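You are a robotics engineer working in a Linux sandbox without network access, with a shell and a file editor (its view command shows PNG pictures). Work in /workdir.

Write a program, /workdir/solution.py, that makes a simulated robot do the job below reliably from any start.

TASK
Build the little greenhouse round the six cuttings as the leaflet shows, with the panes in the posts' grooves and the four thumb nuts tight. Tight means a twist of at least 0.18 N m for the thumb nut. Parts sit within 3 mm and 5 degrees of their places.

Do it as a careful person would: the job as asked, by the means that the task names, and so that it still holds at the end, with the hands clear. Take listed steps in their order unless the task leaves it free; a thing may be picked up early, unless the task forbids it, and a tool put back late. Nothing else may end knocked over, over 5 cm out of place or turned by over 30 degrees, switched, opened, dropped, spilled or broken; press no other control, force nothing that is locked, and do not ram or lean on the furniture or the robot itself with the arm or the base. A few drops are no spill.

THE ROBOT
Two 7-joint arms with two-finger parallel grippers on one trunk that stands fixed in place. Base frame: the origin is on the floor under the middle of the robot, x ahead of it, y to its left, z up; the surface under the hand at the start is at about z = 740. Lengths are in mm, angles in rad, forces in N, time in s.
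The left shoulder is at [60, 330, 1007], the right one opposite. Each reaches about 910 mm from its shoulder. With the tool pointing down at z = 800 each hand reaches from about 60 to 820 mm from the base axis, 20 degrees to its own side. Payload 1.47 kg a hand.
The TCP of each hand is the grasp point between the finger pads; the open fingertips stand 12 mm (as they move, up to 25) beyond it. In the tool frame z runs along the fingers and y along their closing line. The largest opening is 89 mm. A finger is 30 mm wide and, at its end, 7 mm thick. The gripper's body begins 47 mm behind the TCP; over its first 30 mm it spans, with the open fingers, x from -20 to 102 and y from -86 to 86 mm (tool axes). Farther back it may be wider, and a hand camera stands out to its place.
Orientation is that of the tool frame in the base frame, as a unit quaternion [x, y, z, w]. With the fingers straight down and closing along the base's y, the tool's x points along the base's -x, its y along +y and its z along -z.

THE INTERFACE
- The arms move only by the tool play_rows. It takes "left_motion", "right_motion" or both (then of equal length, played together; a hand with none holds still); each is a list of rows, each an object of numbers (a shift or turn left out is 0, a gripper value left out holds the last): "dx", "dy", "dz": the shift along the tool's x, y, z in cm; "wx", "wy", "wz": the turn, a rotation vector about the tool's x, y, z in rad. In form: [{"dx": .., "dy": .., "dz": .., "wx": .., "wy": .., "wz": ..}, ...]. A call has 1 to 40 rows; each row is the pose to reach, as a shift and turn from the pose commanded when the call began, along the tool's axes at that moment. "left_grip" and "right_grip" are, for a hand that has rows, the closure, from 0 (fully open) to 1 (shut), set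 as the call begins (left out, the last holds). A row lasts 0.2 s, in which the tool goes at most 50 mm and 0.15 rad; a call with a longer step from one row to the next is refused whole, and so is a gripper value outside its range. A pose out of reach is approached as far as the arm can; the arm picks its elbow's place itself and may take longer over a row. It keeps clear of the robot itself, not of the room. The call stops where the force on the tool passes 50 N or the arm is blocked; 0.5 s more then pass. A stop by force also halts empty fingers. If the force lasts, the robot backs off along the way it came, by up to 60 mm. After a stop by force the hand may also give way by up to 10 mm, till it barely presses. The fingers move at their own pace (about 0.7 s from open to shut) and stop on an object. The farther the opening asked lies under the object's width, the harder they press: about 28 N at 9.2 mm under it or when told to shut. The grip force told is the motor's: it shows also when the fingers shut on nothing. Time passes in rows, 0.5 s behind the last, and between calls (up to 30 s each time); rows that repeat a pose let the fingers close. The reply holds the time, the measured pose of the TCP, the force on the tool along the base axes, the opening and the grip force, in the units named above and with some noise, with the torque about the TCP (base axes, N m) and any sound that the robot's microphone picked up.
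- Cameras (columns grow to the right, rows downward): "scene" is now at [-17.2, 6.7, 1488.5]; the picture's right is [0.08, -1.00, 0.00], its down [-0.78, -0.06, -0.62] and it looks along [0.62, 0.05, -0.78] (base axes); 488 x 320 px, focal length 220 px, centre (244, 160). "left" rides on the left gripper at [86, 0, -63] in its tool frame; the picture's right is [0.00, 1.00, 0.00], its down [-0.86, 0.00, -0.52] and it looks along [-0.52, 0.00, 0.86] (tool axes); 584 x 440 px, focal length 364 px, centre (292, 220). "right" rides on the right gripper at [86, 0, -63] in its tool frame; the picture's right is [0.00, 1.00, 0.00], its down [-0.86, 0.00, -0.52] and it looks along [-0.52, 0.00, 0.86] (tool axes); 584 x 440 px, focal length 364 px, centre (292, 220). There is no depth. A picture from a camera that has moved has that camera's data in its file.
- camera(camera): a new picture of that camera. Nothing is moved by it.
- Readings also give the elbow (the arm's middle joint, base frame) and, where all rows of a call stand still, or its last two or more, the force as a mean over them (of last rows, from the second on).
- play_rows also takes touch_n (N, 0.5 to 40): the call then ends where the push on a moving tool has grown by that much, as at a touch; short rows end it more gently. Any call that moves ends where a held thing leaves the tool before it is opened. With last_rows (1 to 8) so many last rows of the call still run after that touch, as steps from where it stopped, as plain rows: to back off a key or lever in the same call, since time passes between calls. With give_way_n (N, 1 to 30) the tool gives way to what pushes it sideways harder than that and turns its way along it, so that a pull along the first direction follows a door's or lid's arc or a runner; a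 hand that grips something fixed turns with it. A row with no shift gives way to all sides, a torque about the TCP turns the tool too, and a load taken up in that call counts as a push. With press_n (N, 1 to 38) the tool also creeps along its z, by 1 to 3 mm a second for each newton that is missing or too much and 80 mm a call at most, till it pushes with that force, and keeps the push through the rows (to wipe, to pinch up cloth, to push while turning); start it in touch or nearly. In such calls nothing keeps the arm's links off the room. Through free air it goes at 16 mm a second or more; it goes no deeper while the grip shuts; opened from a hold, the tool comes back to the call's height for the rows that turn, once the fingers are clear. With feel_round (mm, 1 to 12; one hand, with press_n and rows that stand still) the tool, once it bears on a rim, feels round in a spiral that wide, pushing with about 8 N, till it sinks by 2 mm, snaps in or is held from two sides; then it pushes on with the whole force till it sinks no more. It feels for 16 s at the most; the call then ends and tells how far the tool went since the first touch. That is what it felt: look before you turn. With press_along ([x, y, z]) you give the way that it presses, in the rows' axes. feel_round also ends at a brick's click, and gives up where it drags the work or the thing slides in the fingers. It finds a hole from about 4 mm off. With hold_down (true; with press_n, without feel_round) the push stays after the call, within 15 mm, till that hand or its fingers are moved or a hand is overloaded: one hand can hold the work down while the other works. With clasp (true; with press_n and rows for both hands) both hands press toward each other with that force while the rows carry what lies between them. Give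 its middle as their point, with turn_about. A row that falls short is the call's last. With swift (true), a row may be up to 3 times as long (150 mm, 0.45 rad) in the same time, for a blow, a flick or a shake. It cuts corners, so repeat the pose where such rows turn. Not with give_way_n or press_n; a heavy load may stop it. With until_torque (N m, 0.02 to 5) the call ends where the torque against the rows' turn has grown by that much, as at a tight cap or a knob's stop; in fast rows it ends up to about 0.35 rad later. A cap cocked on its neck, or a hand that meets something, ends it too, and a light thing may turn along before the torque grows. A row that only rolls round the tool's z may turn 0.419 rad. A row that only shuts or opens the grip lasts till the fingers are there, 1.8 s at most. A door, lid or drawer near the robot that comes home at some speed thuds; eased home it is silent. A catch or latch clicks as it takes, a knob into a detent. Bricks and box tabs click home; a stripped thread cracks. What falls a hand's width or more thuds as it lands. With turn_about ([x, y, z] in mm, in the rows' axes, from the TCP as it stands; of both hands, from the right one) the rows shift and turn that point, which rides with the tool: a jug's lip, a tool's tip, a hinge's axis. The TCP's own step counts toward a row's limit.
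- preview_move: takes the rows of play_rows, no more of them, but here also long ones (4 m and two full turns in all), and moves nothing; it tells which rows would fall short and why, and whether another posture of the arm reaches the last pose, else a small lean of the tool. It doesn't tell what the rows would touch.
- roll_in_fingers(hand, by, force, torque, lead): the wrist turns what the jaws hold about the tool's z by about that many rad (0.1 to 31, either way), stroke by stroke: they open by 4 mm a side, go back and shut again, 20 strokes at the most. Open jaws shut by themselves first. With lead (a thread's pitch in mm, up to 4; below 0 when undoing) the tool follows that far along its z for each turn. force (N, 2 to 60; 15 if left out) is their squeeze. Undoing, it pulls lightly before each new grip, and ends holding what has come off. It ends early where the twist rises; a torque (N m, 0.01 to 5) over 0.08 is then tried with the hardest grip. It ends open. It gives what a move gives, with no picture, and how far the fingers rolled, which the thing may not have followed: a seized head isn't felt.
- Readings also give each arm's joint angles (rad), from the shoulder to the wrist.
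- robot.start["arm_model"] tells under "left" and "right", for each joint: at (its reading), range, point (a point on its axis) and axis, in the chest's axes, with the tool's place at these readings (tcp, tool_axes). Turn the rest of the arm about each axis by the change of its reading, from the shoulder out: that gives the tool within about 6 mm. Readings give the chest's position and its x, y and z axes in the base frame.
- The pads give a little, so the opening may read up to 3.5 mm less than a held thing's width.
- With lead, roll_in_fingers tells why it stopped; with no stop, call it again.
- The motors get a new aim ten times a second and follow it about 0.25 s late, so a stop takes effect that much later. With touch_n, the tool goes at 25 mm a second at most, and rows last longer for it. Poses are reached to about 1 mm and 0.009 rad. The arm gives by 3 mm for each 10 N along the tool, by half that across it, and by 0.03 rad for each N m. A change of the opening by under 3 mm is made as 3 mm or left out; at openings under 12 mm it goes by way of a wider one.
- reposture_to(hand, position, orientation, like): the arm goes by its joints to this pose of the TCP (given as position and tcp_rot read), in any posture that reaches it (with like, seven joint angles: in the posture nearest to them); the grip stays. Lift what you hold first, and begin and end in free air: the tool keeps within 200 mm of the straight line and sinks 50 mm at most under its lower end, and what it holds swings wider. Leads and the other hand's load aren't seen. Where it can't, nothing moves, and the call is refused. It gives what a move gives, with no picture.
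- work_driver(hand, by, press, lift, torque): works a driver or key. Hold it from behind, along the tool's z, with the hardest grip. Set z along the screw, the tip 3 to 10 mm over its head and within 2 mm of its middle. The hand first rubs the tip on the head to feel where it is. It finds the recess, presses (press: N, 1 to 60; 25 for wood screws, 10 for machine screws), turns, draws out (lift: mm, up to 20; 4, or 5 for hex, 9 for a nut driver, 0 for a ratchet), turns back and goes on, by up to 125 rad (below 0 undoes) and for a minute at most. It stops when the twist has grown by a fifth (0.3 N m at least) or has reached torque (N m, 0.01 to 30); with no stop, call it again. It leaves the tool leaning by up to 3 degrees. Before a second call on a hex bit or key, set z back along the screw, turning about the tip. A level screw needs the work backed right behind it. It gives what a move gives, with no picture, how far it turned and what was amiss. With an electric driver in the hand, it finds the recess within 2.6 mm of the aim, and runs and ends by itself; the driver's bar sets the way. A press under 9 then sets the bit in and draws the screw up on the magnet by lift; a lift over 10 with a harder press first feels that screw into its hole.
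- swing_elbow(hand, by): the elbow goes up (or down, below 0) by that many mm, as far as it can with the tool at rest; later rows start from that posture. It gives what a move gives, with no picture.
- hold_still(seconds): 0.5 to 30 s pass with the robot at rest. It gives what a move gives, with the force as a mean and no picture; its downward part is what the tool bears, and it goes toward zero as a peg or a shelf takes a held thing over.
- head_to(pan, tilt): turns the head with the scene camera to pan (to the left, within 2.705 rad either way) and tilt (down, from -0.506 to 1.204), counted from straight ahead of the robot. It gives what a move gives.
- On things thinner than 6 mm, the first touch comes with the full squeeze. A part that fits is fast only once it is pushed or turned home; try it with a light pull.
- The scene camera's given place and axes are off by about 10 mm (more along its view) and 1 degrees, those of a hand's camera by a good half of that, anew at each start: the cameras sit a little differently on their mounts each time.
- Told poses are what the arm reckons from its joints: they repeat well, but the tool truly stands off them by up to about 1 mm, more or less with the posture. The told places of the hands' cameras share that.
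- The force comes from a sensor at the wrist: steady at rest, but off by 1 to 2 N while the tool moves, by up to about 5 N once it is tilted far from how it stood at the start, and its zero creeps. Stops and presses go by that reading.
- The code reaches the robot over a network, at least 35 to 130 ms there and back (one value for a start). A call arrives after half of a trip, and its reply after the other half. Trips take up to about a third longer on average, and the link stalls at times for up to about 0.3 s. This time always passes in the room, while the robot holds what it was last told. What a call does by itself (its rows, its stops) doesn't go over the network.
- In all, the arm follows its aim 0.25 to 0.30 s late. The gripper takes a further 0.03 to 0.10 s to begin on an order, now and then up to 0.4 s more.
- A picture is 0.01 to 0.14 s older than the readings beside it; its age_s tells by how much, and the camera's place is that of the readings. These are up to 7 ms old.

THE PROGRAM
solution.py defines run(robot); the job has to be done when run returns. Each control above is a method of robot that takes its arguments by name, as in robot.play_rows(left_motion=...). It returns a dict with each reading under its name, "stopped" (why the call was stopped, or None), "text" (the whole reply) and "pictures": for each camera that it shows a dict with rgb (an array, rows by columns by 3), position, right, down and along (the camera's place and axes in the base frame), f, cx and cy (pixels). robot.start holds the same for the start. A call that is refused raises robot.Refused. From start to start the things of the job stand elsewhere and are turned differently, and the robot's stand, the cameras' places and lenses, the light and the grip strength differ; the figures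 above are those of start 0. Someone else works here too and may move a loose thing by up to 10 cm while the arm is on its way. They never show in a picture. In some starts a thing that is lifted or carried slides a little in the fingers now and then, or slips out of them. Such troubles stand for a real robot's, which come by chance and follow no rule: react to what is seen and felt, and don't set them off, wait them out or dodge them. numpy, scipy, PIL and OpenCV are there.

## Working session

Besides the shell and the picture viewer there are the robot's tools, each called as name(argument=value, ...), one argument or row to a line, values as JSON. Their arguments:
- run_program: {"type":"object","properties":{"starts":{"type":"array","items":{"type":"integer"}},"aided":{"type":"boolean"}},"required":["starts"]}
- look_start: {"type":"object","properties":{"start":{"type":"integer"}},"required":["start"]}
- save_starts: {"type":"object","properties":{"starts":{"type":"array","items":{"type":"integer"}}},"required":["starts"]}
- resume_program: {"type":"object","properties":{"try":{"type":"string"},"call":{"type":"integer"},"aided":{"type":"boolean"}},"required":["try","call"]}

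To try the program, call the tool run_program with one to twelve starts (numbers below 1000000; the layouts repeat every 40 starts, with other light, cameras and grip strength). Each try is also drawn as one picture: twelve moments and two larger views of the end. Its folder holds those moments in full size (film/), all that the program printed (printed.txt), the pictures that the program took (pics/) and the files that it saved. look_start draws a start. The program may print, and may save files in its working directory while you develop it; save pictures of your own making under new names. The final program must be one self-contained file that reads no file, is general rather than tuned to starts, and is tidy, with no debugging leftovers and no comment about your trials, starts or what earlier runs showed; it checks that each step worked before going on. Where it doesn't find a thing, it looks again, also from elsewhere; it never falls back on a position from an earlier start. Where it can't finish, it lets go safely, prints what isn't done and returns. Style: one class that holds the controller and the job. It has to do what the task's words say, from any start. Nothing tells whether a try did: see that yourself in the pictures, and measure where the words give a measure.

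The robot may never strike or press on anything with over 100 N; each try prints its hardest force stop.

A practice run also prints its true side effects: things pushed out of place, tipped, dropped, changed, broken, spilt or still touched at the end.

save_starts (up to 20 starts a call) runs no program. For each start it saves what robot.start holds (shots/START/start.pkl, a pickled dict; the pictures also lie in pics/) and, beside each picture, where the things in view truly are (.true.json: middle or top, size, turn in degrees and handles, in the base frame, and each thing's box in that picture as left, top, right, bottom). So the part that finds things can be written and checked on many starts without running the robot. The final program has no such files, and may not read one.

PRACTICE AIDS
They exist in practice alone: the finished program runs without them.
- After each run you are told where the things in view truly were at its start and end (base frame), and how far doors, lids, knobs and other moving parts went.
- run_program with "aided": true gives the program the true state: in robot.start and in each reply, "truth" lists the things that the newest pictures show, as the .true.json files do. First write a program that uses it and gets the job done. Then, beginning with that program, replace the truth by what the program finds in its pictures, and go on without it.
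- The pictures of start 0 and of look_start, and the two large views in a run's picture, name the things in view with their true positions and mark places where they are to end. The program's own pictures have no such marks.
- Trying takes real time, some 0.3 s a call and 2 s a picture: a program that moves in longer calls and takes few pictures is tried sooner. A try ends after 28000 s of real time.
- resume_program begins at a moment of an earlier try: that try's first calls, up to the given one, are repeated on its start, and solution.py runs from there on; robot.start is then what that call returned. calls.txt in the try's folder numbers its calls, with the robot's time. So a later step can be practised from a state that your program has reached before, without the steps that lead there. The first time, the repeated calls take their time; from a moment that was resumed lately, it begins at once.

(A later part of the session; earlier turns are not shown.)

```bash
cd /workdir && wc -l src/*.py && cat src/a_geo.py
```

```text
  225 src/a_geo.py
  221 src/b_parts.py
  318 src/c_sight.py
  718 src/e_job.py
  125 src/z_dev.py
 1607 total
"""Builds the little greenhouse round the six cuttings, in the leaflet's order.

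Poses are 4x4 matrices in the robot's base frame; lengths are in mm and angles in degrees.
Every part has its origin in the middle of its underside, with z up.
"""
import itertools
from types import SimpleNamespace

import cv2
import numpy as np
from numpy.linalg import inv, norm
from scipy.optimize import least_squares
from scipy.spatial.transform import Rotation


# ---------------------------------------------------------------- poses

def at(x=0.0, y=0.0, z=0.0):
    T = np.eye(4)
    T[:3, 3] = x, y, z
    return T


def step(shift, turn):
    """The pose of a shift and a rotation vector in rad."""
    T = at(*shift)
    T[:3, :3] = cv2.Rodrigues(np.array(turn, float))[0]
    return T


def rot(axis, angle):
    return step((0, 0, 0), np.radians(angle) * np.eye(3)['xyz'.index(axis)])


def turn_of(T):
    return Rotation.from_matrix(T[:3, :3]).as_rotvec()


def carry(T, points):
    return np.asarray(points, float) @ T[:3, :3].T + T[:3, 3]


def unit(v):
    return v / np.maximum(norm(v, axis=-1, keepdims=True), 1e-9)


def dot(a, b):
    return (a * b).sum(-1)


def bearing(v):
    return np.degrees(np.arctan2(v[1], v[0]))


def wrap(angle, period=360.0):
    return (angle + period / 2) % period - period / 2


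def tilt_of(T):
    return np.degrees(np.arccos(np.clip(T[2, 2], -1, 1)))


def apart(A, B):
    return norm(A[:3, 3] - B[:3, 3])


def swing_twist(T):
    """Splits an orientation into a level rotation vector (rad) that follows a turn about z."""
    z = T[:3, 2]
    swing = unit(np.array([-z[1], z[0], 0.0])) * np.radians(tilt_of(T))
    return swing, bearing((step((0, 0, 0), -swing) @ T)[:, 0])


def about(point, T):
    """The motion T made about a point instead of the origin."""
    return at(*point) @ T @ at(*np.negative(point))


def levelled(T, z):
    """The upright pose at height z that is nearest to T."""
    return at(T[0, 3], T[1, 3], z) @ rot('z', swing_twist(T)[1])


# ---------------------------------------------------------------- solids, as sets of boxes

def solid(*spans):
    """Boxes from (x0, x1, y0, y1, z0, z1); each has the rows middle, three axes, half sizes."""
    spans = np.array(spans, float).reshape(-1, 3, 2)
    boxes = np.tile(np.eye(5, 3, -1), (len(spans), 1, 1))
    boxes[:, 0] = spans.mean(2)
    boxes[:, 4] = abs(spans[..., 1] - spans[..., 0]) / 2
    return boxes


def block(hx, hy, z0, z1, x=0.0, y=0.0):
    return x - hx, x + hx, y - hy, y + hy, z0, z1


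def moved(T, boxes):
    """The boxes carried by one pose, or by each of a stack of poses."""
    T = np.reshape(T, (-1, 4, 4))
    out = np.tile(boxes, (len(T), 1, 1, 1))
    out[:, :, :4] = np.einsum('nij,mkj->nmki', T[:, :3, :3], boxes[:, :4])
    out[:, :, 0] += T[:, None, :3, 3]
    return out.reshape(-1, 5, 3)


def joined(*solids):
    return np.concatenate([solid(), *solids])


def extents(boxes):
    return np.einsum('nki,nk->ni', abs(boxes[:, 1:4]), boxes[:, 4])


def gaps(first, second, enough=30.0):
    """How far each box of the first solid is from the second, up to enough; below 0 where they overlap."""
    least = np.full(len(first), float(enough))
    spare = abs(first[:, None, 0] - second[:, 0]) - extents(first)[:, None] - extents(second)
    i, j = np.nonzero(spare.max(2) < enough)
    if len(i):
        a, b = first[i], second[j]
        crossed = np.cross(a[:, 1:4, None], b[:, None, 1:4]).reshape(-1, 9, 3)
        axes = unit(np.concatenate([a[:, 1:4], b[:, 1:4], crossed], 1))
        spread = sum(dot(abs(axes @ s[:, 1:4].transpose(0, 2, 1)), s[:, None, 4]) for s in (a, b))
        between = abs(dot(axes, (a[:, 0] - b[:, 0])[:, None])) - spread
        np.minimum.at(least, i, np.where(norm(axes, axis=2) > 0.5, between, -np.inf).max(1))
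    return least


def gap(first, second, enough=30.0):
    return gaps(first, second, enough).min()


def shrunk(boxes, by):
    return boxes - by * (np.arange(5) == 4)[:, None]


def hidden(eye, points, boxes, swell):
    """Which points lie behind the swollen boxes as seen from the eye."""
    start = np.einsum('mki,mi->mk', boxes[:, 1:4], eye - boxes[:, 0])
    way = np.einsum('mki,ni->nmk', boxes[:, 1:4], points - eye) + 1e-9
    half = np.maximum(boxes[:, 4] + swell, 0.1)
    a, b = (-half - start) / way, (half - start) / way
    enter, leave = np.minimum(a, b).max(2), np.maximum(a, b).min(2)
    return ((enter < leave) & (enter < 1) & (leave > 0)).any(1)


# ---------------------------------------------------------------- the robot

SIDES = {'left': 1, 'right': -1}
SHOULDERS = {hand: np.array([60.0, 330.0 * side, 1007.0]) for hand, side in SIDES.items()}
UPPER_ARM, FOREARM, FOREARM_KINK = 297.7, 351.2, np.radians(12.75)
WRIST_OFFSET, WRIST_TO_TCP = 76.0, 247.0
OPEN = 88.7
DOWN = np.diag([1.0, -1.0, -1.0, 1.0])       # fingers down, with the hand's camera on the far side
LENS = at(86.2, 0, -63.3) @ rot('y', -31.15) @ rot('z', 90)       # a hand's camera in the tool's frame
NADIR = rot('z', -90) @ DOWN                 # a camera that looks down, with the far side on top


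def fingertip(opening):
    """How far the fingers end beyond the TCP."""
    return np.interp(opening, [0, 13, 27, 45, 67, OPEN], [24.5, 25.3, 25.0, 23.6, 19.7, 12.3])


def fingers(opening):
    tip, y = fingertip(opening), opening / 2
    marks, thick = np.maximum(tip - np.array([0, 13.5, 42, 51, 55, 61, 67, 80]), -50), (7, 12.5, 15.5, 19, 25, 32, 42)
    return solid(*[(-15, 15, side * y, side * (y + thick[k]), marks[k + 1], marks[k])
                   for side in (1, -1) for k in range(7)])


def gripper(opening):
    return joined(fingers(opening), solid(
        block(16, 58 + 28 * opening / OPEN, -115, -47), block(27, 52, -80, -47),
        block(37, 52, -150, -80), block(50, 54, -290, -150),
        (-60, -30, -20, 20, -120, -80), (73, 105, -17, 17, -90, -48), (30, 90, -12, 12, -150, -85)))


def arm_state(hand, poses):
    """Spare reach, wrist bend, wrist roll and wrist place of an arm with its elbow up."""
    poses = np.reshape(poses, (-1, 4, 4))
    z = poses[:, :3, 2]
    flange = poses[:, :3, 3] - WRIST_TO_TCP * z - SHOULDERS[hand]
    outward = unit(flange - dot(flange, z)[:, None] * z)
    spare = UPPER_ARM + FOREARM - norm(flange - WRIST_OFFSET * outward, axis=1)
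    for _ in range(3):
        wrist = flange - WRIST_OFFSET * outward
        span, line = norm(wrist, axis=1, keepdims=True), unit(wrist)
        up = unit([0, 0, 1] - line[:, 2:] * line)
        cosine = (FOREARM ** 2 + span ** 2 - UPPER_ARM ** 2) / (2 * FOREARM * span)
        dip = np.arccos(np.clip(cosine, -1, 1)) + FOREARM_KINK
        forearm = line * np.cos(dip) - up * np.sin(dip)
        outward = unit(forearm - dot(forearm, z)[:, None] * z)
    bend = np.degrees(np.arccos(dot(forearm, z))) * np.sign(dot(outward, flange))
    roll = np.degrees(np.arctan2(dot(np.cross(poses[:, :3, 0], outward), z), dot(poses[:, :3, 0], outward)))
    return spare, bend, roll, wrist + SHOULDERS[hand]


def strain(hand, poses):
    """How awkward each pose is for the arm; infinite at or near a joint's limit."""
    spare, bend, roll, _ = arm_state(hand, poses)
    within = (spare > 5) & (spare < 380) & (bend > 22) & (bend < 158) & (abs(roll) < 145)
    return np.where(within, (np.maximum(0, 35 - spare) / 30) ** 2 + (roll / 120) ** 4, np.inf)


def reaches(hand, poses):
    return bool(np.isfinite(strain(hand, poses)).all())


def glide(hand, A, B, stride=45.0, turn=7.5, roll=None):
    """Poses from A to B: straight, and turning the way round that keeps the wrist in its range."""
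    swings, headings = [], []
    for T, near in ((A, roll), (B, None)):
        swing, heading = swing_twist(T @ DOWN)
        near = arm_state(hand, T)[2][0] if near is None else near
        near += bearing(T[:3, 3] - SHOULDERS[hand])
        swings.append(swing)
        headings.append(near + wrap(heading - near))
    angle = np.hypot(np.degrees(norm(swings[1] - swings[0])), headings[1] - headings[0])
    count = max(1, int(np.ceil(max(apart(A, B) / stride, angle / turn))))
    return np.array([step(A[:3, 3] * (1 - t) + B[:3, 3] * t, swings[0] * (1 - t) + swings[1] * t)
                     @ rot('z', headings[0] * (1 - t) + headings[1] * t) @ DOWN
                     for t in np.arange(1, count + 1) / count])
```

```bash
cd /workdir && cat src/b_parts.py src/z_dev.py; cat build.sh mk.sh ed.py m.py
```

```text
# ---------------------------------------------------------------- the parts

BOARD_Z, TABLE_Z = 749.0, 733.0
LEAFLET_LEAN, LEAFLET_HEIGHT = 20.0, 235.0
UP = np.array([0.0, 0.0, 1.0])
CORNERS = [(75, 103), (75, -103), (-75, 103), (-75, -103)]
POCKETS = [(x, y) for x in (31, -31) for y in (0, 58, -58)]
POCKET_FLOOR, POST_FLOOR, BASE_TOP, WALL_TOP, ROD_TIP = 14.0, 16.0, 22.0, 116.0, 138.0


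def furniture(low, high):
    """The board between two corners and the table, with room left for whatever stands beside the board."""
    beside = [(low[0], high[0], rim + way * far, rim + way * 500, TABLE_Z, TABLE_Z + height)
              for way, rim in ((-1, low[1]), (1, high[1])) for far, height in ((98, 68), (122, 108))]
    return solid((low[0], high[0], low[1], high[1], 0, BOARD_Z), (low[0] - 20, 1500, -1500, 1500, 0, TABLE_Z + 1), *beside)


def edge(a, b, face, other, radius=0.0, spacing=4.0):
    """Samples of a straight edge: point, direction, its two faces' normals, radius if round, and a mark."""
    a, b = np.array(a, float), np.array(b, float)
    count = max(1, round(norm(b - a) / spacing))
    t = (np.arange(count)[:, None] + 0.5) / count
    return np.c_[a + (b - a) * t, np.tile([*unit(b - a), *face, *other, radius, 0], (count, 1))]


def vivid(*edges):
    """Marks edges whose part is brighter or redder than what lies beside it."""
    return np.c_[np.vstack(edges)[:, :13], np.ones(sum(map(len, edges)))]


def carried(T, edges):
    """The edges of a part that has the pose T."""
    ways = (edges[:, 3:12].reshape(-1, 3, 3) @ T[:3, :3].T).reshape(-1, 9)
    return np.c_[carry(T, edges[:, :3]), ways, edges[:, 12:]]


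def outline(corners, z, face=UP, spacing=4.0, flare=0.0):
    """The edges round a level face; corners run anticlockwise round a solid, clockwise round a hole."""
    rows = []
    for (xa, ya), (xb, yb) in zip(corners, np.roll(corners, -1, 0)):
        wall = unit(np.array([yb - ya, xa - xb, 0.0])) - flare * UP
        rows.append(edge((xa, ya, z), (xb, yb, z), face, wall, spacing=spacing))
    return np.vstack(rows)


def oblong(hx, hy, x=0.0, y=0.0):
    return np.array([(-hx, -hy), (hx, -hy), (hx, hy), (-hx, hy)]) + (x, y)


def ring(radius, count, x=0.0, y=0.0):
    """A polygon whose sides touch the circle."""
    angle = np.arange(count) * 2 * np.pi / count
    return np.c_[np.cos(angle), np.sin(angle)] * radius / np.cos(np.pi / count) + (x, y)


def flanks(a, b, radius, spacing, face=(0, 0, 0), other=(0, 0, 0)):
    """Both outlines of a round bar from a to b."""
    return np.vstack([edge(a, b, face, other, side * radius, spacing) for side in (1, -1)])


def uprights(hx, hy, z0, z1, spacing):
    return np.vstack([edge((sx * hx, sy * hy, z0), (sx * hx, sy * hy, z1), (sx, 0, 0), (0, sy, 0), spacing=spacing)
                      for sx in (1, -1) for sy in (1, -1)])


def base_edges():
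    rows = [outline(oblong(96, 124), BASE_TOP, spacing=5)]
    rows += [outline(oblong(20.4, 20.4, x, y)[::-1], BASE_TOP, spacing=8) for x, y in POCKETS]
    for x, y in CORNERS:
        rows.append(outline(oblong(12.7, 12.7, x, y)[::-1], BASE_TOP, spacing=8))
        rows.append(flanks((x, y, BASE_TOP + 10), (x, y, ROD_TIP - 2), 3.0, 8))
    return np.vstack(rows)


def post_edges():
    top = [(-12, -12), (12, -12), (12, -2.4), (6.5, -2.4), (6.5, 2.4), (12, 2.4), (12, 12),
           (2.4, 12), (2.4, 6.5), (-2.4, 6.5), (-2.4, 12), (-12, 12)]
    rows = [vivid(outline(top, 100, spacing=2.5), outline(ring(3.75, 10)[::-1], 100)),
            outline(oblong(12, 12), 0, -UP), uprights(12, 12, 2, 98, 8)]
    for lip in (2.4, -2.4):
        rows.append(edge((12, lip, 2), (12, lip, 98), (1, 0, 0), (1, 0, 0), spacing=12))
        rows.append(edge((lip, 12, 2), (lip, 12, 98), (0, 1, 0), (0, 1, 0), spacing=12))
    return np.vstack(rows)


def pot_edges():
    rim = np.outer(1j ** np.arange(4), [22.85, 22.6 + 18.5j, 20.6 + 20.6j, 18.5 + 22.6j]).ravel()
    rim = np.c_[rim.real, rim.imag]
    rows = [outline(rim, 42), outline(0.93 * rim[::-1], 42), outline(0.75 * rim, 0, -UP, flare=0.12)]
    for x, y in itertools.product((1, -1), repeat=2):
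        rows.append(flanks((11.8 * x, 11.8 * y, 3), (15.5 * x, 15.5 * y, 36), 6, 4, (x, 0, -0.12), (0, y, -0.12)))
    return vivid(*rows)


def pane_edges(half):
    return vivid(outline(oblong(half - 1.5, 1.5), 94, spacing=6), uprights(half, 1.5, 4, 90, 6))


def holder_edges(half):
    """The two pairs of blocks between which a pane stands on the board."""
    return vivid(*[outline(oblong(8, 4, x * half, y), 22, spacing=3) for x in (2 / 3, -2 / 3) for y in (6, -6)])


def rod_edges():
    """The end of a rod that stands out of the roof, with the origin at its tip."""
    return np.vstack([flanks((0, 0, -11), (0, 0, -1), 3.0, 1.0), outline(ring(3.0, 12), 0)])


def roof_edges():
    rows = [outline(oblong(90, 118), 10, spacing=6), outline(oblong(34, 8), 32, spacing=5)]
    rows += [outline(oblong(60, 38.2, 0, y)[::-1], 10, spacing=7) for y in (49, -49)]
    rows += [outline(ring(4.1, 10, x, y)[::-1], 10) for x, y in CORNERS]
    return np.vstack(rows)


def nut_edges():
    return np.vstack([outline(ring(13.2, 24), 13), vivid(outline(ring(3.1, 10)[::-1], 13)),
                      outline(ring(13.2, 24), 3, -UP), flanks((0, 0, 3), (0, 0, 13), 13.2, 3.5)])


def finger_edges():
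    """The outlines of the open fingers, in the tool's frame."""
    rows = []
    for side in (1, -1):
        pad, back = side * OPEN / 2, side * (OPEN / 2 + 7.7)
        rows += [edge((-10, pad, 10.7), (11, pad, 10.7), (0, -side, 0), UP, spacing=2),
                 edge((-14.4, pad, 7), (-14.4, pad, -7), (0, -side, 0), (-1, 0, 0), spacing=1.5),
                 edge((15, back, -3), (15, back, 9), (1, 0, 0), (0, side, 0), spacing=1.5),
                 edge((15, pad + 3 * side, 10.7), (15, pad + 6 * side, 10.7), (1, 0, 0), UP, spacing=0.75)]
    return np.vstack(rows)


def grip(point, side, lean, width, cost=0.0, depth=12.0, shift=0.0, skew=np.eye(4)):
    """A way to hold a part: the tool turned to a side and leaning, its tips a depth beyond the point.

    The tool may come at the part askew, and the closing pads then turn it square.
    """
    tool = at(*point) @ rot('z', side) @ rot('y', -lean) @ DOWN @ at(x=shift, z=depth - fingertip(width))
    return SimpleNamespace(tool=about(point, skew) @ tool, in_hand=inv(tool), width=width, lean=lean,
                           cost=cost + (lean / 20) ** 2)


def pot_grips():
    sides = range(0, 360, 90)
    square = itertools.product(sides, range(-80, 81, 5), (18, 11))
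    askew = itertools.product(sides, range(0, 66, 5), (0, 12, -12, 24, -24), (0, 12, -12))
    return ([grip((0, 0, 42), side, lean, 45.7, (18 - depth) / 10, depth) for side, lean, depth in square]
            + [grip((0, 0, 42), side, lean, 45.7, 1.5 + (turn / 12) ** 2 + abs(shift) / 6, 11, shift, rot('z', turn))
               for side, lean, turn, shift in askew if turn or shift])


def post_grips():
    return [grip((0, 0, 76), side, lean, 24.0) for side in range(0, 360, 90) for lean in range(-80, 81, 5)]


def pane_grips(half):
    """Grips on the top edge from which the hand's camera sees one end of the pane."""
    grips = []
    for side, lean, slant in itertools.product((0, 180), range(-10, 41, 5), (0, 5, -5, 10, -10, 16, -16, 21, -21)):
        depth = 20 if abs(slant) <= 5 else 14 if abs(slant) <= 10 else 9
        for offset in range(-30, 51, 10):
            point = (offset * (1 - side / 90), 0, 94 + 12 - depth)
            way = grip(point, side, lean, 3.0, (slant / 5) ** 2 + (offset / 30) ** 2, skew=rot('x', slant))
            end = carry(inv(LENS) @ way.in_hand @ rot('z', side), [(half, 0, 0), (half, 0, 94)])
            if (end[:, 1] > -0.53 * end[:, 2]).all():
                grips.append(way)
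    return grips


def roof_grips():
    return [grip((0, 0, 25 + 15 * np.sin(np.radians(abs(lean)))), side, lean, *((16.0, 0.0), (68.0, 1.0))[side // 90 % 2])
            for side in range(0, 360, 90) for lean in range(-30, 31, 5)]


def nut_grips():
    return [grip((0, 0, 8), side, lean, 26.5, abs(lean) / 10 + abs(shift) / 7 + (6 - depth) / 3, depth, shift)
            for side in range(0, 360, 15) for lean in (0, 5, 10, 15, 20, 30, -10, -20, -30)
            for depth in (6, 3) for shift in (0, 7, -7)]


def kind(name, top, edges, boxes, **more):
    """A sort of part with its top face's height, its edges and its solid; also

    seats: where its sort belongs on the base; turns: those that leave it the same;
    entry and above: how far over its seat it may first touch, and is clear of its neighbours;
    signs: the edges by which it is found on the board; grips: the ways to hold it.
    """
    return SimpleNamespace(**{**dict(name=name, top=top, edges=edges, solid=solid(*boxes), signs=edges), **more})


def pane_kind(name, half, seats):
    return kind(name, 94, pane_edges(half), [block(half, 1.5, 0, 94)], seats=seats, turns=(0, 180), entry=94,
                above=126, signs=np.vstack([pane_edges(half), holder_edges(half)]), grips=pane_grips(half))


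BASE = kind('base', BASE_TOP, base_edges(),
            [block(96, 124, 0, BASE_TOP)] + [block(3, 3, BASE_TOP, ROD_TIP, x, y) for x, y in CORNERS])
POT = kind('cutting', 42, pot_edges(), [block(19.5, 19.5, 0, 20), block(22.8, 22.8, 20, 42), block(13, 13, 42, 84)],
           seats=[at(x, y, POCKET_FLOOR) for x, y in POCKETS], turns=range(0, 360, 90),
           entry=BASE_TOP - POCKET_FLOOR, above=60, grips=pot_grips())
POST = kind('post', 100, post_edges(), [block(12, 12, 0, 100)],
            seats=[at(x, y, POST_FLOOR) @ rot('z', turn) for (x, y), turn in zip(CORNERS, (180, 90, -90, 0))],
            turns=(0,), entry=ROD_TIP - POST_FLOOR, above=ROD_TIP - POST_FLOOR + 14, grips=post_grips())
SHORT_PANE = pane_kind('short pane', 67.5, [at(0, y, BASE_TOP) for y in (103, -103)])
LONG_PANE = pane_kind('long pane', 95.5, [at(x, 0, BASE_TOP) @ rot('z', 90) for x in (75, -75)])
ROOF = kind('roof', 10, roof_edges(), [block(90, 118, 0, 10), block(34, 8, 10, 32)], seats=[at(z=WALL_TOP)],
            turns=(0, 180), entry=ROD_TIP - WALL_TOP, above=ROD_TIP - WALL_TOP + 14, grips=roof_grips())
NUT = kind('thumb nut', 13, nut_edges(), [block(12.5, 12.5, 0, 13)],
           seats=[at(x, y, WALL_TOP + 10) for x, y in CORNERS], turns=range(0, 360, 15), entry=12, above=26,
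           grips=nut_grips())
PANES = (SHORT_PANE, LONG_PANE)
STEPS = (POT, POST, SHORT_PANE, LONG_PANE, ROOF, NUT)
ROD_EDGES, FINGER_EDGES = rod_edges(), finger_edges()
RIB_GRIPS = [grip((x, y, POCKET_FLOOR + 2 + 15 * np.sin(np.radians(lean))), side + turn, lean, width, cost, 0)
             for places, side, width, cost in (([(0, 0), (0, 58), (0, -58)], 90, 21.2, 0),
                                               (list(itertools.product((31, -31), (29, -29))), 0, 17.2, 1))
             for x, y in places for turn in (0, 180) for lean in (0, 5)]
BACK_OFF, LIFT, RELEASE = 55.0, 32.0, 5.5
ENTERED = {'cutting': 4.5, 'post': 6.0, 'short pane': 8.0, 'long pane': 8.0, 'roof': 6.0, 'thumb nut': 0.0}
PROBES = [(0, 0), (0, 0), (0, 1), (0, -1), (1, 0), (-1, 0), (1, 1), (-1, -1), (1, -1), (-1, 1), (2, 0), (-2, 0)]


# ======== development only
import pickle, os, time, re
np.set_printoptions(linewidth=220, suppress=True, precision=2)
DEV = SimpleNamespace(file=None, truth=[], calls=0, pics=0, draw=True, job=None, max_setbacks=3, cheat=True, setbacks=0)


def log(*words):
    text = ' '.join('%.2f' % w if isinstance(w, float) else str(w) for w in words)
    text = re.sub(r'stopped in row (\d+) \(\w+ hand\): the force on the tool changed[^\[]*?(line[^\[]*?)?(?= -?\d|$| \[)', r'touch@\1', text)
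    text = re.sub(r' +', ' ', text).replace('[ ', '[').replace(' ]', ']')
    if DEV.file is None:
        print(text)
    else:
        DEV.file.write('%d %.0fs %s\n' % (DEV.calls, DEV.job.now.get('clock', 0), text)); DEV.file.flush()


class Proxy:
    def __init__(self, robot):
        self.r, self.start, self.Refused = robot, robot.start, robot.Refused

    def __getattr__(self, name):
        def call(**k):
            DEV.calls += 1
            out = getattr(self.r, name)(**k)
            DEV.pics += len(out.get('pictures') or {})
            if out.get('truth'):
                DEV.truth = out['truth']
            if out.get('stopped') and 'touch_n' not in k:
                log('    stop', name, out['stopped'])
            if out.get('sound'):
                log('    sound', out['sound'])
            return out
        return call


def dev_error(self, sort, T):
    c = carry(T, [0, 0, {'cutting': 42, 'roof': 16}.get(sort.name, sort.top / 2)])
    near = [t for t in DEV.truth if sort.name in t['name']]
    if not near:
        return ''
    t = min(near, key=lambda t: norm(c - t['centre']))
    period = {'cutting': 90, 'post': 360, 'thumb nut': 1}.get(sort.name, 180)
    yaw = wrap(bearing(T[:3, 0]) + (90 if sort is ROOF else 0) - t['yaw'], period)
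    return 'err %s yaw %.0f tilt %.0f/%.0f' % (np.round(c - t['centre'], 1), yaw, tilt_of(T), t['tilt']) if norm(c - t['centre']) < 40 else 'err far'


def dev_draw(self, tag, view, items):
    if not DEV.draw:
        return
    im = np.clip(view.image, 0, 255).astype('u1').copy()
    for edges, T in items:
        P, _, _, s = facing(view.pose[:3, 3], edges, T)
        for u in project(view, P[s])[0]:
            if abs(u).max() < 3000:
                cv2.circle(im, tuple(np.round(u * 16).astype(int).tolist()), 9, (255, 0, 0), -1, cv2.LINE_AA, 4)
    cv2.imwrite('o%03d_%s.jpg' % (DEV.calls, tag), im[:, :, ::-1], [cv2.IMWRITE_JPEG_QUALITY, 90])


def light(view):
    return SimpleNamespace(**{**vars(view), 'slopes': None, 'image': view.image.astype(np.float16)})


def dev_study(self, sort, place, views):
    pickle.dump((sort.name, place, [light(v) for v in views], DEV.truth, self.blockers()), open('study%03d.pkl' % DEV.calls, 'wb'))


def dev_setback(self, trouble):
    DEV.setbacks += 1
    if DEV.setbacks > DEV.max_setbacks:
        raise RuntimeError('too many: %s' % trouble)


def dev_refind(self):
    for part in [p for p in self.parts if p.lost and DEV.truth]:
        k = part.kind
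        views = self.look_round(np.r_[part.pose[:2, 3], BOARD_Z + 20], 300, 20)
        dev_study(self, k, part.pose[:3, 3], views)
        others = [carry(self.pose(p), [0, 0, {'cutting': 42, 'roof': 16}.get(k.name, k.top / 2)]) for p in self.parts if p.kind is k and p is not part]
        near = [t for t in DEV.truth if k.name in t['name'] and all(norm(c - t['centre']) > 12 for c in others) and norm((t['centre'] - part.pose[:3, 3])[:2]) < 200]
        log('TRUE', [(t['centre'], t['yaw'], t['tilt']) for t in near])
        if near and near[0]['tilt'] < 4 and DEV.cheat:
            t = near[0]
            part.pose, part.lost = at(*t['centre']) @ rot('z', t['yaw'] - 90 * (k is ROOF)) @ at(z=-t['size'][2] / 2), False


def dev_view(self, hand, view):
    with open('views.pkl', 'ab') as f:
        part = self.held[hand]
        pickle.dump(dict(n=DEV.calls, hand=hand, pose=view.pose, tool=view.tool, w=self.now[hand + '_grip_width'], base=self.base, truth=DEV.truth,
                         held=part and (part.kind.name, part.in_hand),
                         parts=[(p.kind.name, self.pose(p), p.seat is not None) for p in self.parts]), f)


for f in (dev_error, dev_draw, dev_study, dev_setback, dev_view, dev_refind):
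    setattr(Greenhouse, f.__name__, f)


def dev_run(robot, first=0, last=99, state=None, **options):
    vars(DEV).update(options)
    job = DEV.job = Greenhouse(Proxy(robot))
    DEV.file = open('log.txt', 'w')
    if state:
        saved = pickle.load(open(state, 'rb'))
        DEV.calls, DEV.pics = saved.pop('counts')
        vars(job).update(saved)
        for part in job.parts:
            part.kind = next(k for k in STEPS if k.name == part.kind)
            part.seat = None if part.seat is None else part.kind.seats[part.seat]
    try:
        for k, stage in list(enumerate(job.stages()))[first:last + 1]:
            t = time.process_time()
            stage()
            saved = {key: value for key, value in vars(job).items() if key != 'robot'}
            saved['now'] = {key: value for key, value in job.now.items() if key != 'pictures'}
            saved['parts'] = [SimpleNamespace(**{**vars(p), 'kind': p.kind.name, 'seat': None if p.seat is None else [s is p.seat for s in p.kind.seats].index(True)}) for p in job.parts]
            saved['counts'] = DEV.calls, DEV.pics
            pickle.dump(saved, open('state%d.pkl' % k, 'wb'))
            log('== stage', k, 'done; cpu %.0f' % (time.process_time() - t))
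        print('ok')
    except Exception as e:
        import traceback
        DEV.file.write(traceback.format_exc()); DEV.file.flush()
        print('FAILED', repr(e)[:200])
#!/bin/bash
cd /workdir; cat src/[a-z]_*.py > gh.py
cat src/[a-y]_*.py | grep -v '#D$' > final.py
#!/bin/bash
# mk.sh "args to dev_run"
cd /workdir; ./build.sh
cat > solution.py <<EOF2
import sys; sys.path.insert(0,'/workdir')
import gh
def run(robot): gh.dev_run(robot, $1)
EOF2
A='/workdir/src/a_geo.py'; B='/workdir/src/b_parts.py'; C='/workdir/src/c_sight.py'; J='/workdir/src/e_job.py'; Z='/workdir/src/z_dev.py'
def sub(f,a,b,cnt=1):
    s=open(f).read(); assert a in s,(f,a); open(f,'w').write(s.replace(a,b,cnt))
def fn(f,name,new):
    """replace a whole function/method by name"""
    import re
    s=open(f).read(); m=re.search(r'^( *)(@staticmethod\n *)?def %s\('%name,s,re.M); assert m,name
    ind=m.group(1); rest=s[m.end():]
    e=re.search(r'\n\n+(?=%s(?:def |class |@|# -|[A-Z_]+[ ,])|def |class |[A-Z_]+[ ,])'%ind,rest)
    end=m.end()+(e.start()+1 if e else len(rest))
    new=new.strip('\n')+'\n' if new.strip() else ''
    tail=s[end:] if new else s[end:].lstrip('\n')
    open(f,'w').write(s[:m.start()]+new+tail)
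import sys,glob,cv2,numpy as np
run=glob.glob('/workdir/runs/%03d_*%s'%(int(sys.argv[1].split(':')[0]),sys.argv[1].split(':')[1] if ':' in sys.argv[1] else ''))[0]; ims=[]
for a in sys.argv[2:]:
    f=(sorted(glob.glob(run+'/o%03d_*.jpg'%int(a[1:]))) if a[0]=='o' else [])or sorted(glob.glob(run+'/pics/%03d_*.png'%int(a.lstrip('o'))))
    im=cv2.imread(f[0]); im=cv2.resize(im,(584,440)); cv2.putText(im,a,(4,16),0,.55,(0,255,255),2); ims.append(im)
c=3 if len(ims)!=4 else 2
while len(ims)%c and len(ims)>c: ims.append(0*ims[0])
cv2.imwrite('/workdir/v/a.png',np.vstack([np.hstack(ims[i:i+c]) for i in range(0,len(ims),c)]))
```

```bash
cd /workdir && cat src/c_sight.py
```

```text
# ---------------------------------------------------------------- pictures

def make_view(picture, mount, fingers_seen):
    """A picture with its camera's pose, its gradients and the fingers that stand in it."""
    told = at(*picture['position'])
    axes = np.array([picture['right'], picture['down'], picture['along']]).T
    told[:3, :3] = Rotation.from_matrix(axes).as_matrix()
    image = cv2.GaussianBlur(np.asarray(picture['rgb'], np.float32), (0, 0), 0.7)
    return SimpleNamespace(image=image, told=told, pose=told @ mount, f=float(picture['f']), fingers=fingers_seen,
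                           centre=np.array([picture['cx'], picture['cy']]) - 0.5, slopes=slopes(image))


def slopes(image):
    return [cv2.Sobel(image, cv2.CV_32F, dx, 1 - dx, scale=0.125) for dx in (1, 0)]


def project(view, points):
    """Pixels and depths of points."""
    q = (points - view.pose[:3, 3]) @ view.pose[:3, :3]
    depth = np.maximum(q[..., 2], 1.0)
    return q[..., :2] / depth[..., None] * view.f + view.centre, depth


def in_frame(view, pixels, border=3):
    return ((pixels > border) & (pixels < np.array(view.image.shape[1::-1]) - 1 - border)).all(-1)


def sample(image, pixels):
    pixels = np.asarray(pixels, np.float32)
    return cv2.remap(image, pixels[..., 0], pixels[..., 1], cv2.INTER_LINEAR)


def facing(eye, edges, T):
    """Edge samples as seen from the eye: places, directions, ways out of the part, and which show."""
    sight = unit(carry(inv(T), eye) - edges[:, :3])
    along, face, other, radius = edges[:, 3:6], edges[:, 6:9], edges[:, 9:12], edges[:, 12:13]
    flank = unit(np.cross(along, sight)) * radius
    shown = np.where(radius[:, 0] == 0, np.maximum(dot(face, sight), dot(other, sight)) > 0.03,
                     np.minimum(dot(face, flank), dot(other, flank)) >= 0)
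    out = np.where(radius == 0, np.cross(along, face) * np.sign(dot(np.cross(along, face), other))[:, None], flank)
    out = np.where((radius == 0) & (dot(face, sight)[:, None] < 0), face, out)
    turn = T[:3, :3].T
    return carry(T, edges[:, :3] + flank), along @ turn, out @ turn, shown & (abs(dot(along, sight)) < 0.99)


def find_edges(view, edges, T, blockers, reach):
    """For the edge samples in sight: where the picture has edges within reach px across them."""
    eye = view.pose[:3, 3]
    points, along, out, shown = facing(eye, edges, T)
    pixels, depth = project(view, points)
    shown &= in_frame(view, pixels) & (depth > 25)
    shown[shown] = ~hidden(eye, points[shown], joined(blockers, view.fingers), 1.2)
    if not shown.any():
        return None
    points, pixels = points[shown], pixels[shown]
    along, out = (unit(project(view, points + 0.1 * way[shown])[0] - pixels) for way in (along, out))
    across = along[:, ::-1] * (-1, 1)
    across[dot(across, out) < 0] *= -1
    offsets = np.arange(-reach - 0.5, reach + 0.6, 0.5)
    grid = pixels[:, None] + across[:, None] * offsets[:, None]
    gx, gy = (sum(sample(g, grid + k * along[:, None]) for k in (-1, 0, 1)) / 3 for g in view.slopes)
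    rise, drift = (gx * way[:, None, :1] + gy * way[:, None, 1:] for way in (across, along))
    steep = norm(rise, axis=2)
    fits = (edges[shown, 13:] == 0) | (rise.sum(2) < 0) | (rise[..., 0] < rise[..., 1] - 0.1 * steep)
    fits &= (steep > 2.0) & (steep > 1.5 * norm(drift, axis=2))
    a, b, c = steep[:, :-2], steep[:, 1:-1], steep[:, 2:]
    where = offsets[1:-1] + 0.25 * (a - c) / np.minimum(a - 2 * b + c, -1e-6)
    return SimpleNamespace(view=view, local=carry(inv(T), points), across=across, shown=shown,
                           found=dot(pixels, across)[:, None] + where,
                           strength=(fits[:, 1:-1] & (b > a) & (b >= c)) * b / (b + 5.0))


def fit(views, edges, T, slack, blockers, reaches_px=(8, 5, 3, 2), prior=None):
    """The pose near T at which the edges lie on the pictures' edges, and the share of them that do.

    slack is how far the pose may be from the prior, along (mm) and about (degrees) its own axes.
    """
    prior = T if prior is None else prior
    stiffness = np.diag(1 / (np.array(slack) * np.repeat([1, np.pi / 180], 3)) ** 2)
    hits = total = 0
    for reach in reaches_px:
        sights = [s for s in (find_edges(view, edges, T, blockers, reach) for view in views) if s]
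        for scale in np.linspace(0.5, 0.25, 4) * reach:
            off = inv(prior) @ T
            normal, pull = stiffness.copy(), stiffness @ np.r_[off[:3, 3], turn_of(off)]
            hits = total = 0
            for s in sights:
                pixels, depth = project(s.view, carry(T, s.local))
                misses = dot(pixels, s.across)[:, None] - s.found
                weights = s.strength / (1 + (misses / scale) ** 2) ** 2
                best = np.arange(len(misses)), weights.argmax(1)
                miss, weight = misses[best], weights[best]
                rate = np.c_[s.across * s.view.f, -dot(s.across, pixels - s.view.centre)] / depth[:, None]
                rate = rate @ s.view.pose[:3, :3].T @ T[:3, :3]
                rate = np.c_[rate, np.cross(s.local, rate)]
                normal += rate.T @ (rate * weight[:, None])
                pull += rate.T @ (weight * miss)
                hits += (s.strength[best] * (abs(miss) < 1.0)).sum()
                total += len(miss)
            change = -np.linalg.solve(normal, pull)
            T = T @ step(change[:3], change[3:])
    return T, hits / max(total, 20)


def chroma(image):
    """Log ratios of red to green and of green to blue."""
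    logs = np.log(image + 8.0)
    return logs[..., 0] - logs[..., 1], logs[..., 1] - logs[..., 2]


def plan_view(view, image, corner, size, pitch):
    """The image laid on a level plane: row i and column j lie at corner + pitch * (i, j, 0)."""
    camera = np.array([[view.f, 0, view.centre[0]], [0, view.f, view.centre[1]], [0, 0, 1]])
    plane = np.array([[0, pitch, 0], [pitch, 0, 0], corner - view.pose[:3, 3]]).T
    return cv2.warpPerspective(image, camera @ view.pose[:3, :3].T @ plane, (int(size[1]), int(size[0])),
                               flags=cv2.INTER_LINEAR | cv2.WARP_INVERSE_MAP)


def clear_mask(view):
    """1 where the picture isn't covered by the hand's own fingers."""
    mask = np.ones(view.image.shape[:2], np.float32)
    signs = np.array(list(itertools.product((1, -1), repeat=3)))
    for box in view.fingers:
        pixels = project(view, box[0] + (signs * (box[4] + 2)) @ box[1:4])[0]
        cv2.fillConvexPoly(mask, cv2.convexHull(np.clip(pixels, -5000, 5000).astype(np.int32)), 0)
    return mask


def match_top(views, edges, z, low, high, turns, pitch):
    """How well the level edges fit at each turn and each place between low and high."""
    size = np.ceil((np.array(high) - low) / pitch)
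    corner = np.array([*low, z])
    field, cover = 0, 0
    for view in views:
        gx, gy = slopes(plan_view(view, view.image, corner, size, pitch))
        seen = cv2.erode(plan_view(view, clear_mask(view), corner, size, pitch), np.ones((5, 5))) > 0.99
        field = field + seen * ((gy + 1j * gx) ** 2).sum(2) / ((gx ** 2 + gy ** 2).sum(2) + 60)
        cover = cover + seen
    field = field / np.maximum(cover, min(len(views), 2))
    field = [cv2.GaussianBlur(part.astype(np.float32), (0, 0), 0.8) for part in (field.real, field.imag)]
    points, along = edges[:, 0] + 1j * edges[:, 1], edges[:, 3] + 1j * edges[:, 4]
    half = int(abs(points).max() / pitch) + 2
    scores = []
    for turn in np.exp(1j * np.radians(turns)):
        kernel = np.zeros((2 * half + 1,) * 2, complex)
        cells = np.round(points * turn / pitch)
        np.add.at(kernel, (cells.real.astype(int) + half, cells.imag.astype(int) + half), -(along * turn) ** 2)
        scores.append(sum(cv2.filter2D(f, -1, k / len(points), borderType=cv2.BORDER_CONSTANT)
                          for f, k in zip(field, (kernel.real, kernel.imag))))
    return np.array(scores)


def peaks(score, count, radius):
    """The highest cells of a map that lie at least radius cells apart."""
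    score = score.astype(np.float32)
    for _ in range(count):
        i, j = np.unravel_index(score.argmax(), score.shape)
        if score[i, j] <= 0:
            return
        yield i, j
        cv2.circle(score, (int(j), int(i)), int(radius), 0, -1)


def top_guesses(views, sort, low, high, turns, pitch, count):
    """Upright poses on the board at which the outlines of the part's upward faces show best."""
    level = sort.signs[(sort.signs[:, 8] == 1) & (sort.signs[:, 5] == 0)]
    scores = sum(match_top(views, level[level[:, 2] == z], BOARD_Z + z, low, high, turns, pitch)
                 * np.mean(level[:, 2] == z) for z in np.unique(level[:, 2]))
    return [at(low[0] + i * pitch, low[1] + j * pitch, BOARD_Z) @ rot('z', turns[scores[:, i, j].argmax()])
            for i, j in peaks(scores.max(0), count, 20 / pitch)]


def colour_mask(view, sort):
    """How much each pixel looks like the board (for None) or like that sort of part, from 0 to 1."""
    red, yellow = chroma(view.image)
    if sort is POT:
        like = np.minimum(red - 0.2, red - yellow + 0.04)
    elif sort is NUT:
        like = np.minimum(yellow - red - 0.3, yellow - 0.45)
    elif sort is POST:
        like = np.minimum(red + 0.05, 0.12 - np.maximum(red, yellow))
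    else:
        like = np.minimum(-0.02 - red, 0.06 - yellow)
    return np.clip(0.5 + 10 * like, 0, 1)


def colour_map(views, sort, corner, size, pitch):
    """The mean of the colour masks on a level plane, and how many views see each place."""
    total = cover = 0
    for view in views:
        clear = clear_mask(view)
        total = total + plan_view(view, colour_mask(view, sort) * clear, corner, size, pitch)
        cover = cover + plan_view(view, clear, corner, size, pitch)
    return total / np.maximum(cover, 1), cover


def colour_guesses(views, sort, low, high, blockers):
    """Free places on the board or beside it where the part's colour gathers."""
    width = 2 * sort.solid[0, 4, 0]
    corner, pitch = np.array([*low, BOARD_Z + 0.45 * width]), 2.0
    share = colour_map(views, sort, corner, np.ceil((np.array(high) - low) / pitch), pitch)[0]
    score = cv2.GaussianBlur(share, (0, 0), width / 4 / pitch) - 0.2
    places = [corner + (i * pitch, j * pitch, 0) for i, j in peaks(score, 60, 1.1 * width / pitch)]
    return [place for place in places if seeing(views, place)
            and gap(moved(at(*place), solid(block(6, 6, -1, 1))), blockers) > 0][:len(sort.seats) + 3]


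def tumble_guesses(views, sort, place, random):
    """Poses near the place, turned any way, in which the part lies within its colour in all views."""
    middle = sort.top / 2 * UP
    skin = sort.edges[random.choice(len(sort.edges), 48, replace=False), :3] - middle
    skin = np.vstack([0.93 * skin[:36], 0.5 * skin[36:]])
    masks = []
    for view in views:
        like = colour_mask(view, sort) if sort is not NUT else np.maximum(colour_mask(view, NUT), view.image[..., 1] > 250)
        masks.append(cv2.GaussianBlur(np.where(clear_mask(view) > 0, like, 0.7).astype(np.float32), (0, 0), 1.5))
    turns = Rotation.random(3000, random_state=random)
    places = place + random.normal(0, (5, 5, 7), (3000, 3))
    for spread in (3.0, 2.0, 1.2, 0.7, 0.0):
        points = skin @ turns.as_matrix().transpose(0, 2, 1) + places[:, None]
        score = sum(sample(mask, project(view, points)[0]).mean(1) for view, mask in zip(views, masks))
        score -= abs(np.clip(points[..., 2].min(1), TABLE_Z, BOARD_Z + 2) - points[..., 2].min(1)) * 0.03 * len(views)
        axes, order, leaders = turns.apply(UP), np.argsort(-score), []
        while len(order) and len(leaders) < 20:
            leaders.append(order[0])
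            order = order[axes[order] @ axes[order[0]] < 0.9]
        again = np.repeat(leaders, 50 if spread else 1)
        turns = Rotation.from_rotvec(random.normal(0, 0.06 * spread, (len(again), 3))) * turns[again]
        places = places[again] + random.normal(0, spread, (len(again), 3))
    return [step(p, w) @ at(*-middle) for p, w in zip(places[:6], turns[:6].as_rotvec())]


def spot_base(view):
    """The base's rough place in the scene picture: a wooden oblong with the blue board round it."""
    corner, pitch = np.array([300.0, -600.0, BOARD_Z + 12]), 4.0
    warm = sum(chroma(view.image))
    wood, blue = (plan_view(view, mask.astype(np.float32), corner, (175, 300), pitch)
                  for mask in (warm > 0.35, warm < 0.0))
    inner, outer = (62, 48), (82, 68)
    share = np.prod(inner) / np.prod(outer)
    border = (cv2.blur(blue, outer) - share * cv2.blur(blue, inner)) / (1 - share)
    score = cv2.blur(wood, inner) * border
    i, j = np.unravel_index(score.argmax(), score.shape)
    return at(corner[0] + i * pitch, corner[1] + j * pitch, BOARD_Z), score[i, j]


def solve_mount(views, sightings):
    """The camera's offset on its mount, from several sightings of the base and from the open fingers.

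    Also gives the base's pose and how well the sightings agree, in mm.
    """
    marks = np.array([(x, y, z) for x, y in CORNERS for z in (BASE_TOP, 80)])
    tips = np.array([(0, OPEN / 2, 8), (0, -OPEN / 2, 8)])
    in_camera = [carry(inv(view.pose) @ T, marks) for view, T in zip(views, sightings)]
    first = levelled(sightings[0], BOARD_Z)
    slack = np.array([7, 7, 7, 0.012, 0.012, 0.012, 100, 100, 0.7, 0.002, 0.002, 1])

    def misses(x, tips_seen):
        mount, places = step(x[:3], x[3:6]), carry(first @ step(x[6:9], x[9:]), marks)
        rows = [np.ravel(carry(view.told @ mount, q) - places) / 1.5 for view, q in zip(views, in_camera)]
        if tips_seen is not None:
            rows.append(np.ravel(carry(LENS @ mount, tips_seen) - tips) / 0.05)
        return np.concatenate([x / slack] + rows)

    best = least_squares(misses, np.zeros(12), x_scale=slack, loss='soft_l1', args=(None,))
    lens = LENS @ step(best.x[:3], best.x[3:6])
    from_tool = [SimpleNamespace(**{**vars(view), 'pose': lens, 'fingers': solid()}) for view in views]
    T, support = fit(from_tool, FINGER_EDGES, at(), (1, 1, 1, 0.3, 0.3, 0.3), solid(), (8, 6, 3, 2))
    if support > 0.5:
        best = least_squares(misses, best.x, x_scale=slack, args=(carry(inv(lens) @ T, tips),))
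    return step(best.x[:3], best.x[3:6]), first @ step(best.x[6:9], best.x[9:]), 1.5 * best.fun[12:].std()


def seeing(views, point, count=5):
    """The nearest views that have the point in clear sight."""
    def clear(view):
        return in_frame(view, project(view, point)[0], 20) and not hidden(view.pose[:3, 3], point[None], view.fingers, 6)[0]
    return sorted(filter(clear, views), key=lambda view: norm(view.pose[:3, 3] - point))[:count]


def fit_part(views, sort, T, blockers, upright):
    """Fits a part that stands on the board, or one that may lie any way."""
    slack = (6, 6, 0.7, 0.3, 0.3, 10) if upright else (6, 6, 6, 15, 15, 15)
    return fit(seeing(views, carry(T, sort.top / 2 * UP)), sort.signs, T, slack, blockers, (5, 3, 2))


def standing(views, sort, low, high, blockers):
    """Poses and support of all between low and high that looks like that sort of part standing upright."""
    count = len(sort.seats) + 4
    if sort is POT or sort is NUT:
        guesses = []
        for place in colour_guesses(views, sort, low, high, blockers):
            near, turns = seeing(views, place), range(0, 90, 6) if sort is POT else [0]
            guesses += [T for T in top_guesses(near, sort, place[:2] - 45, place[:2] + 45, turns, 1.0, 2)
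                        if norm(T[:2, 3] - place[:2]) < 20]
    elif sort is POST:
        guesses = [T @ rot('z', turn) for T in top_guesses(views, sort, low, high, range(0, 90, 8), 1.0, count)
                   for turn in range(0, 360, 90)]
    else:
        guesses = top_guesses(views, sort, low, high, range(0, 180, 2), 2.0, count)
    return sorted((fit_part(views, sort, T, blockers, True) for T in guesses), key=lambda found: -found[1])


def survey_board(views, base):
    """The board's lowest and highest corner, and the solid that the leaflet behind the base takes up."""
    pitch, corner = 4.0, base[:3, 3] - (400, 700, 0)
    share, cover = colour_map(views, None, corner, (200, 350), pitch)
    blue = cv2.morphologyEx((share > 0.5).astype(np.uint8), cv2.MORPH_OPEN, np.ones((5, 5)))
    labels = cv2.connectedComponents(blue, connectivity=4)[1]
    board = labels == np.bincount(labels[50:150, 100:250].ravel())[1:].argmax() + 1
    rows, columns = (np.nonzero(board.sum(axis) > 15)[0] for axis in (1, 0))
    low, high = (corner[:2] + pitch * np.array([rows[k], columns[k]]) for k in (0, -1))
    foot = 127 + np.argmax(share[127:, 150:200].mean(1) < 0.4)
    strip = np.nonzero(board[foot + 3:foot + 10].mean(0) > 0.5)[0]
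    right, left = strip[strip < 175].max(initial=100), strip[strip > 175].min(initial=250)
    leaning = at(corner[0] + pitch * foot, corner[1], BOARD_Z) @ rot('y', LEAFLET_LEAN)
    return low, high, moved(leaning, solid((-2, 150, pitch * right, pitch * left, -20, LEAFLET_HEIGHT)))
```

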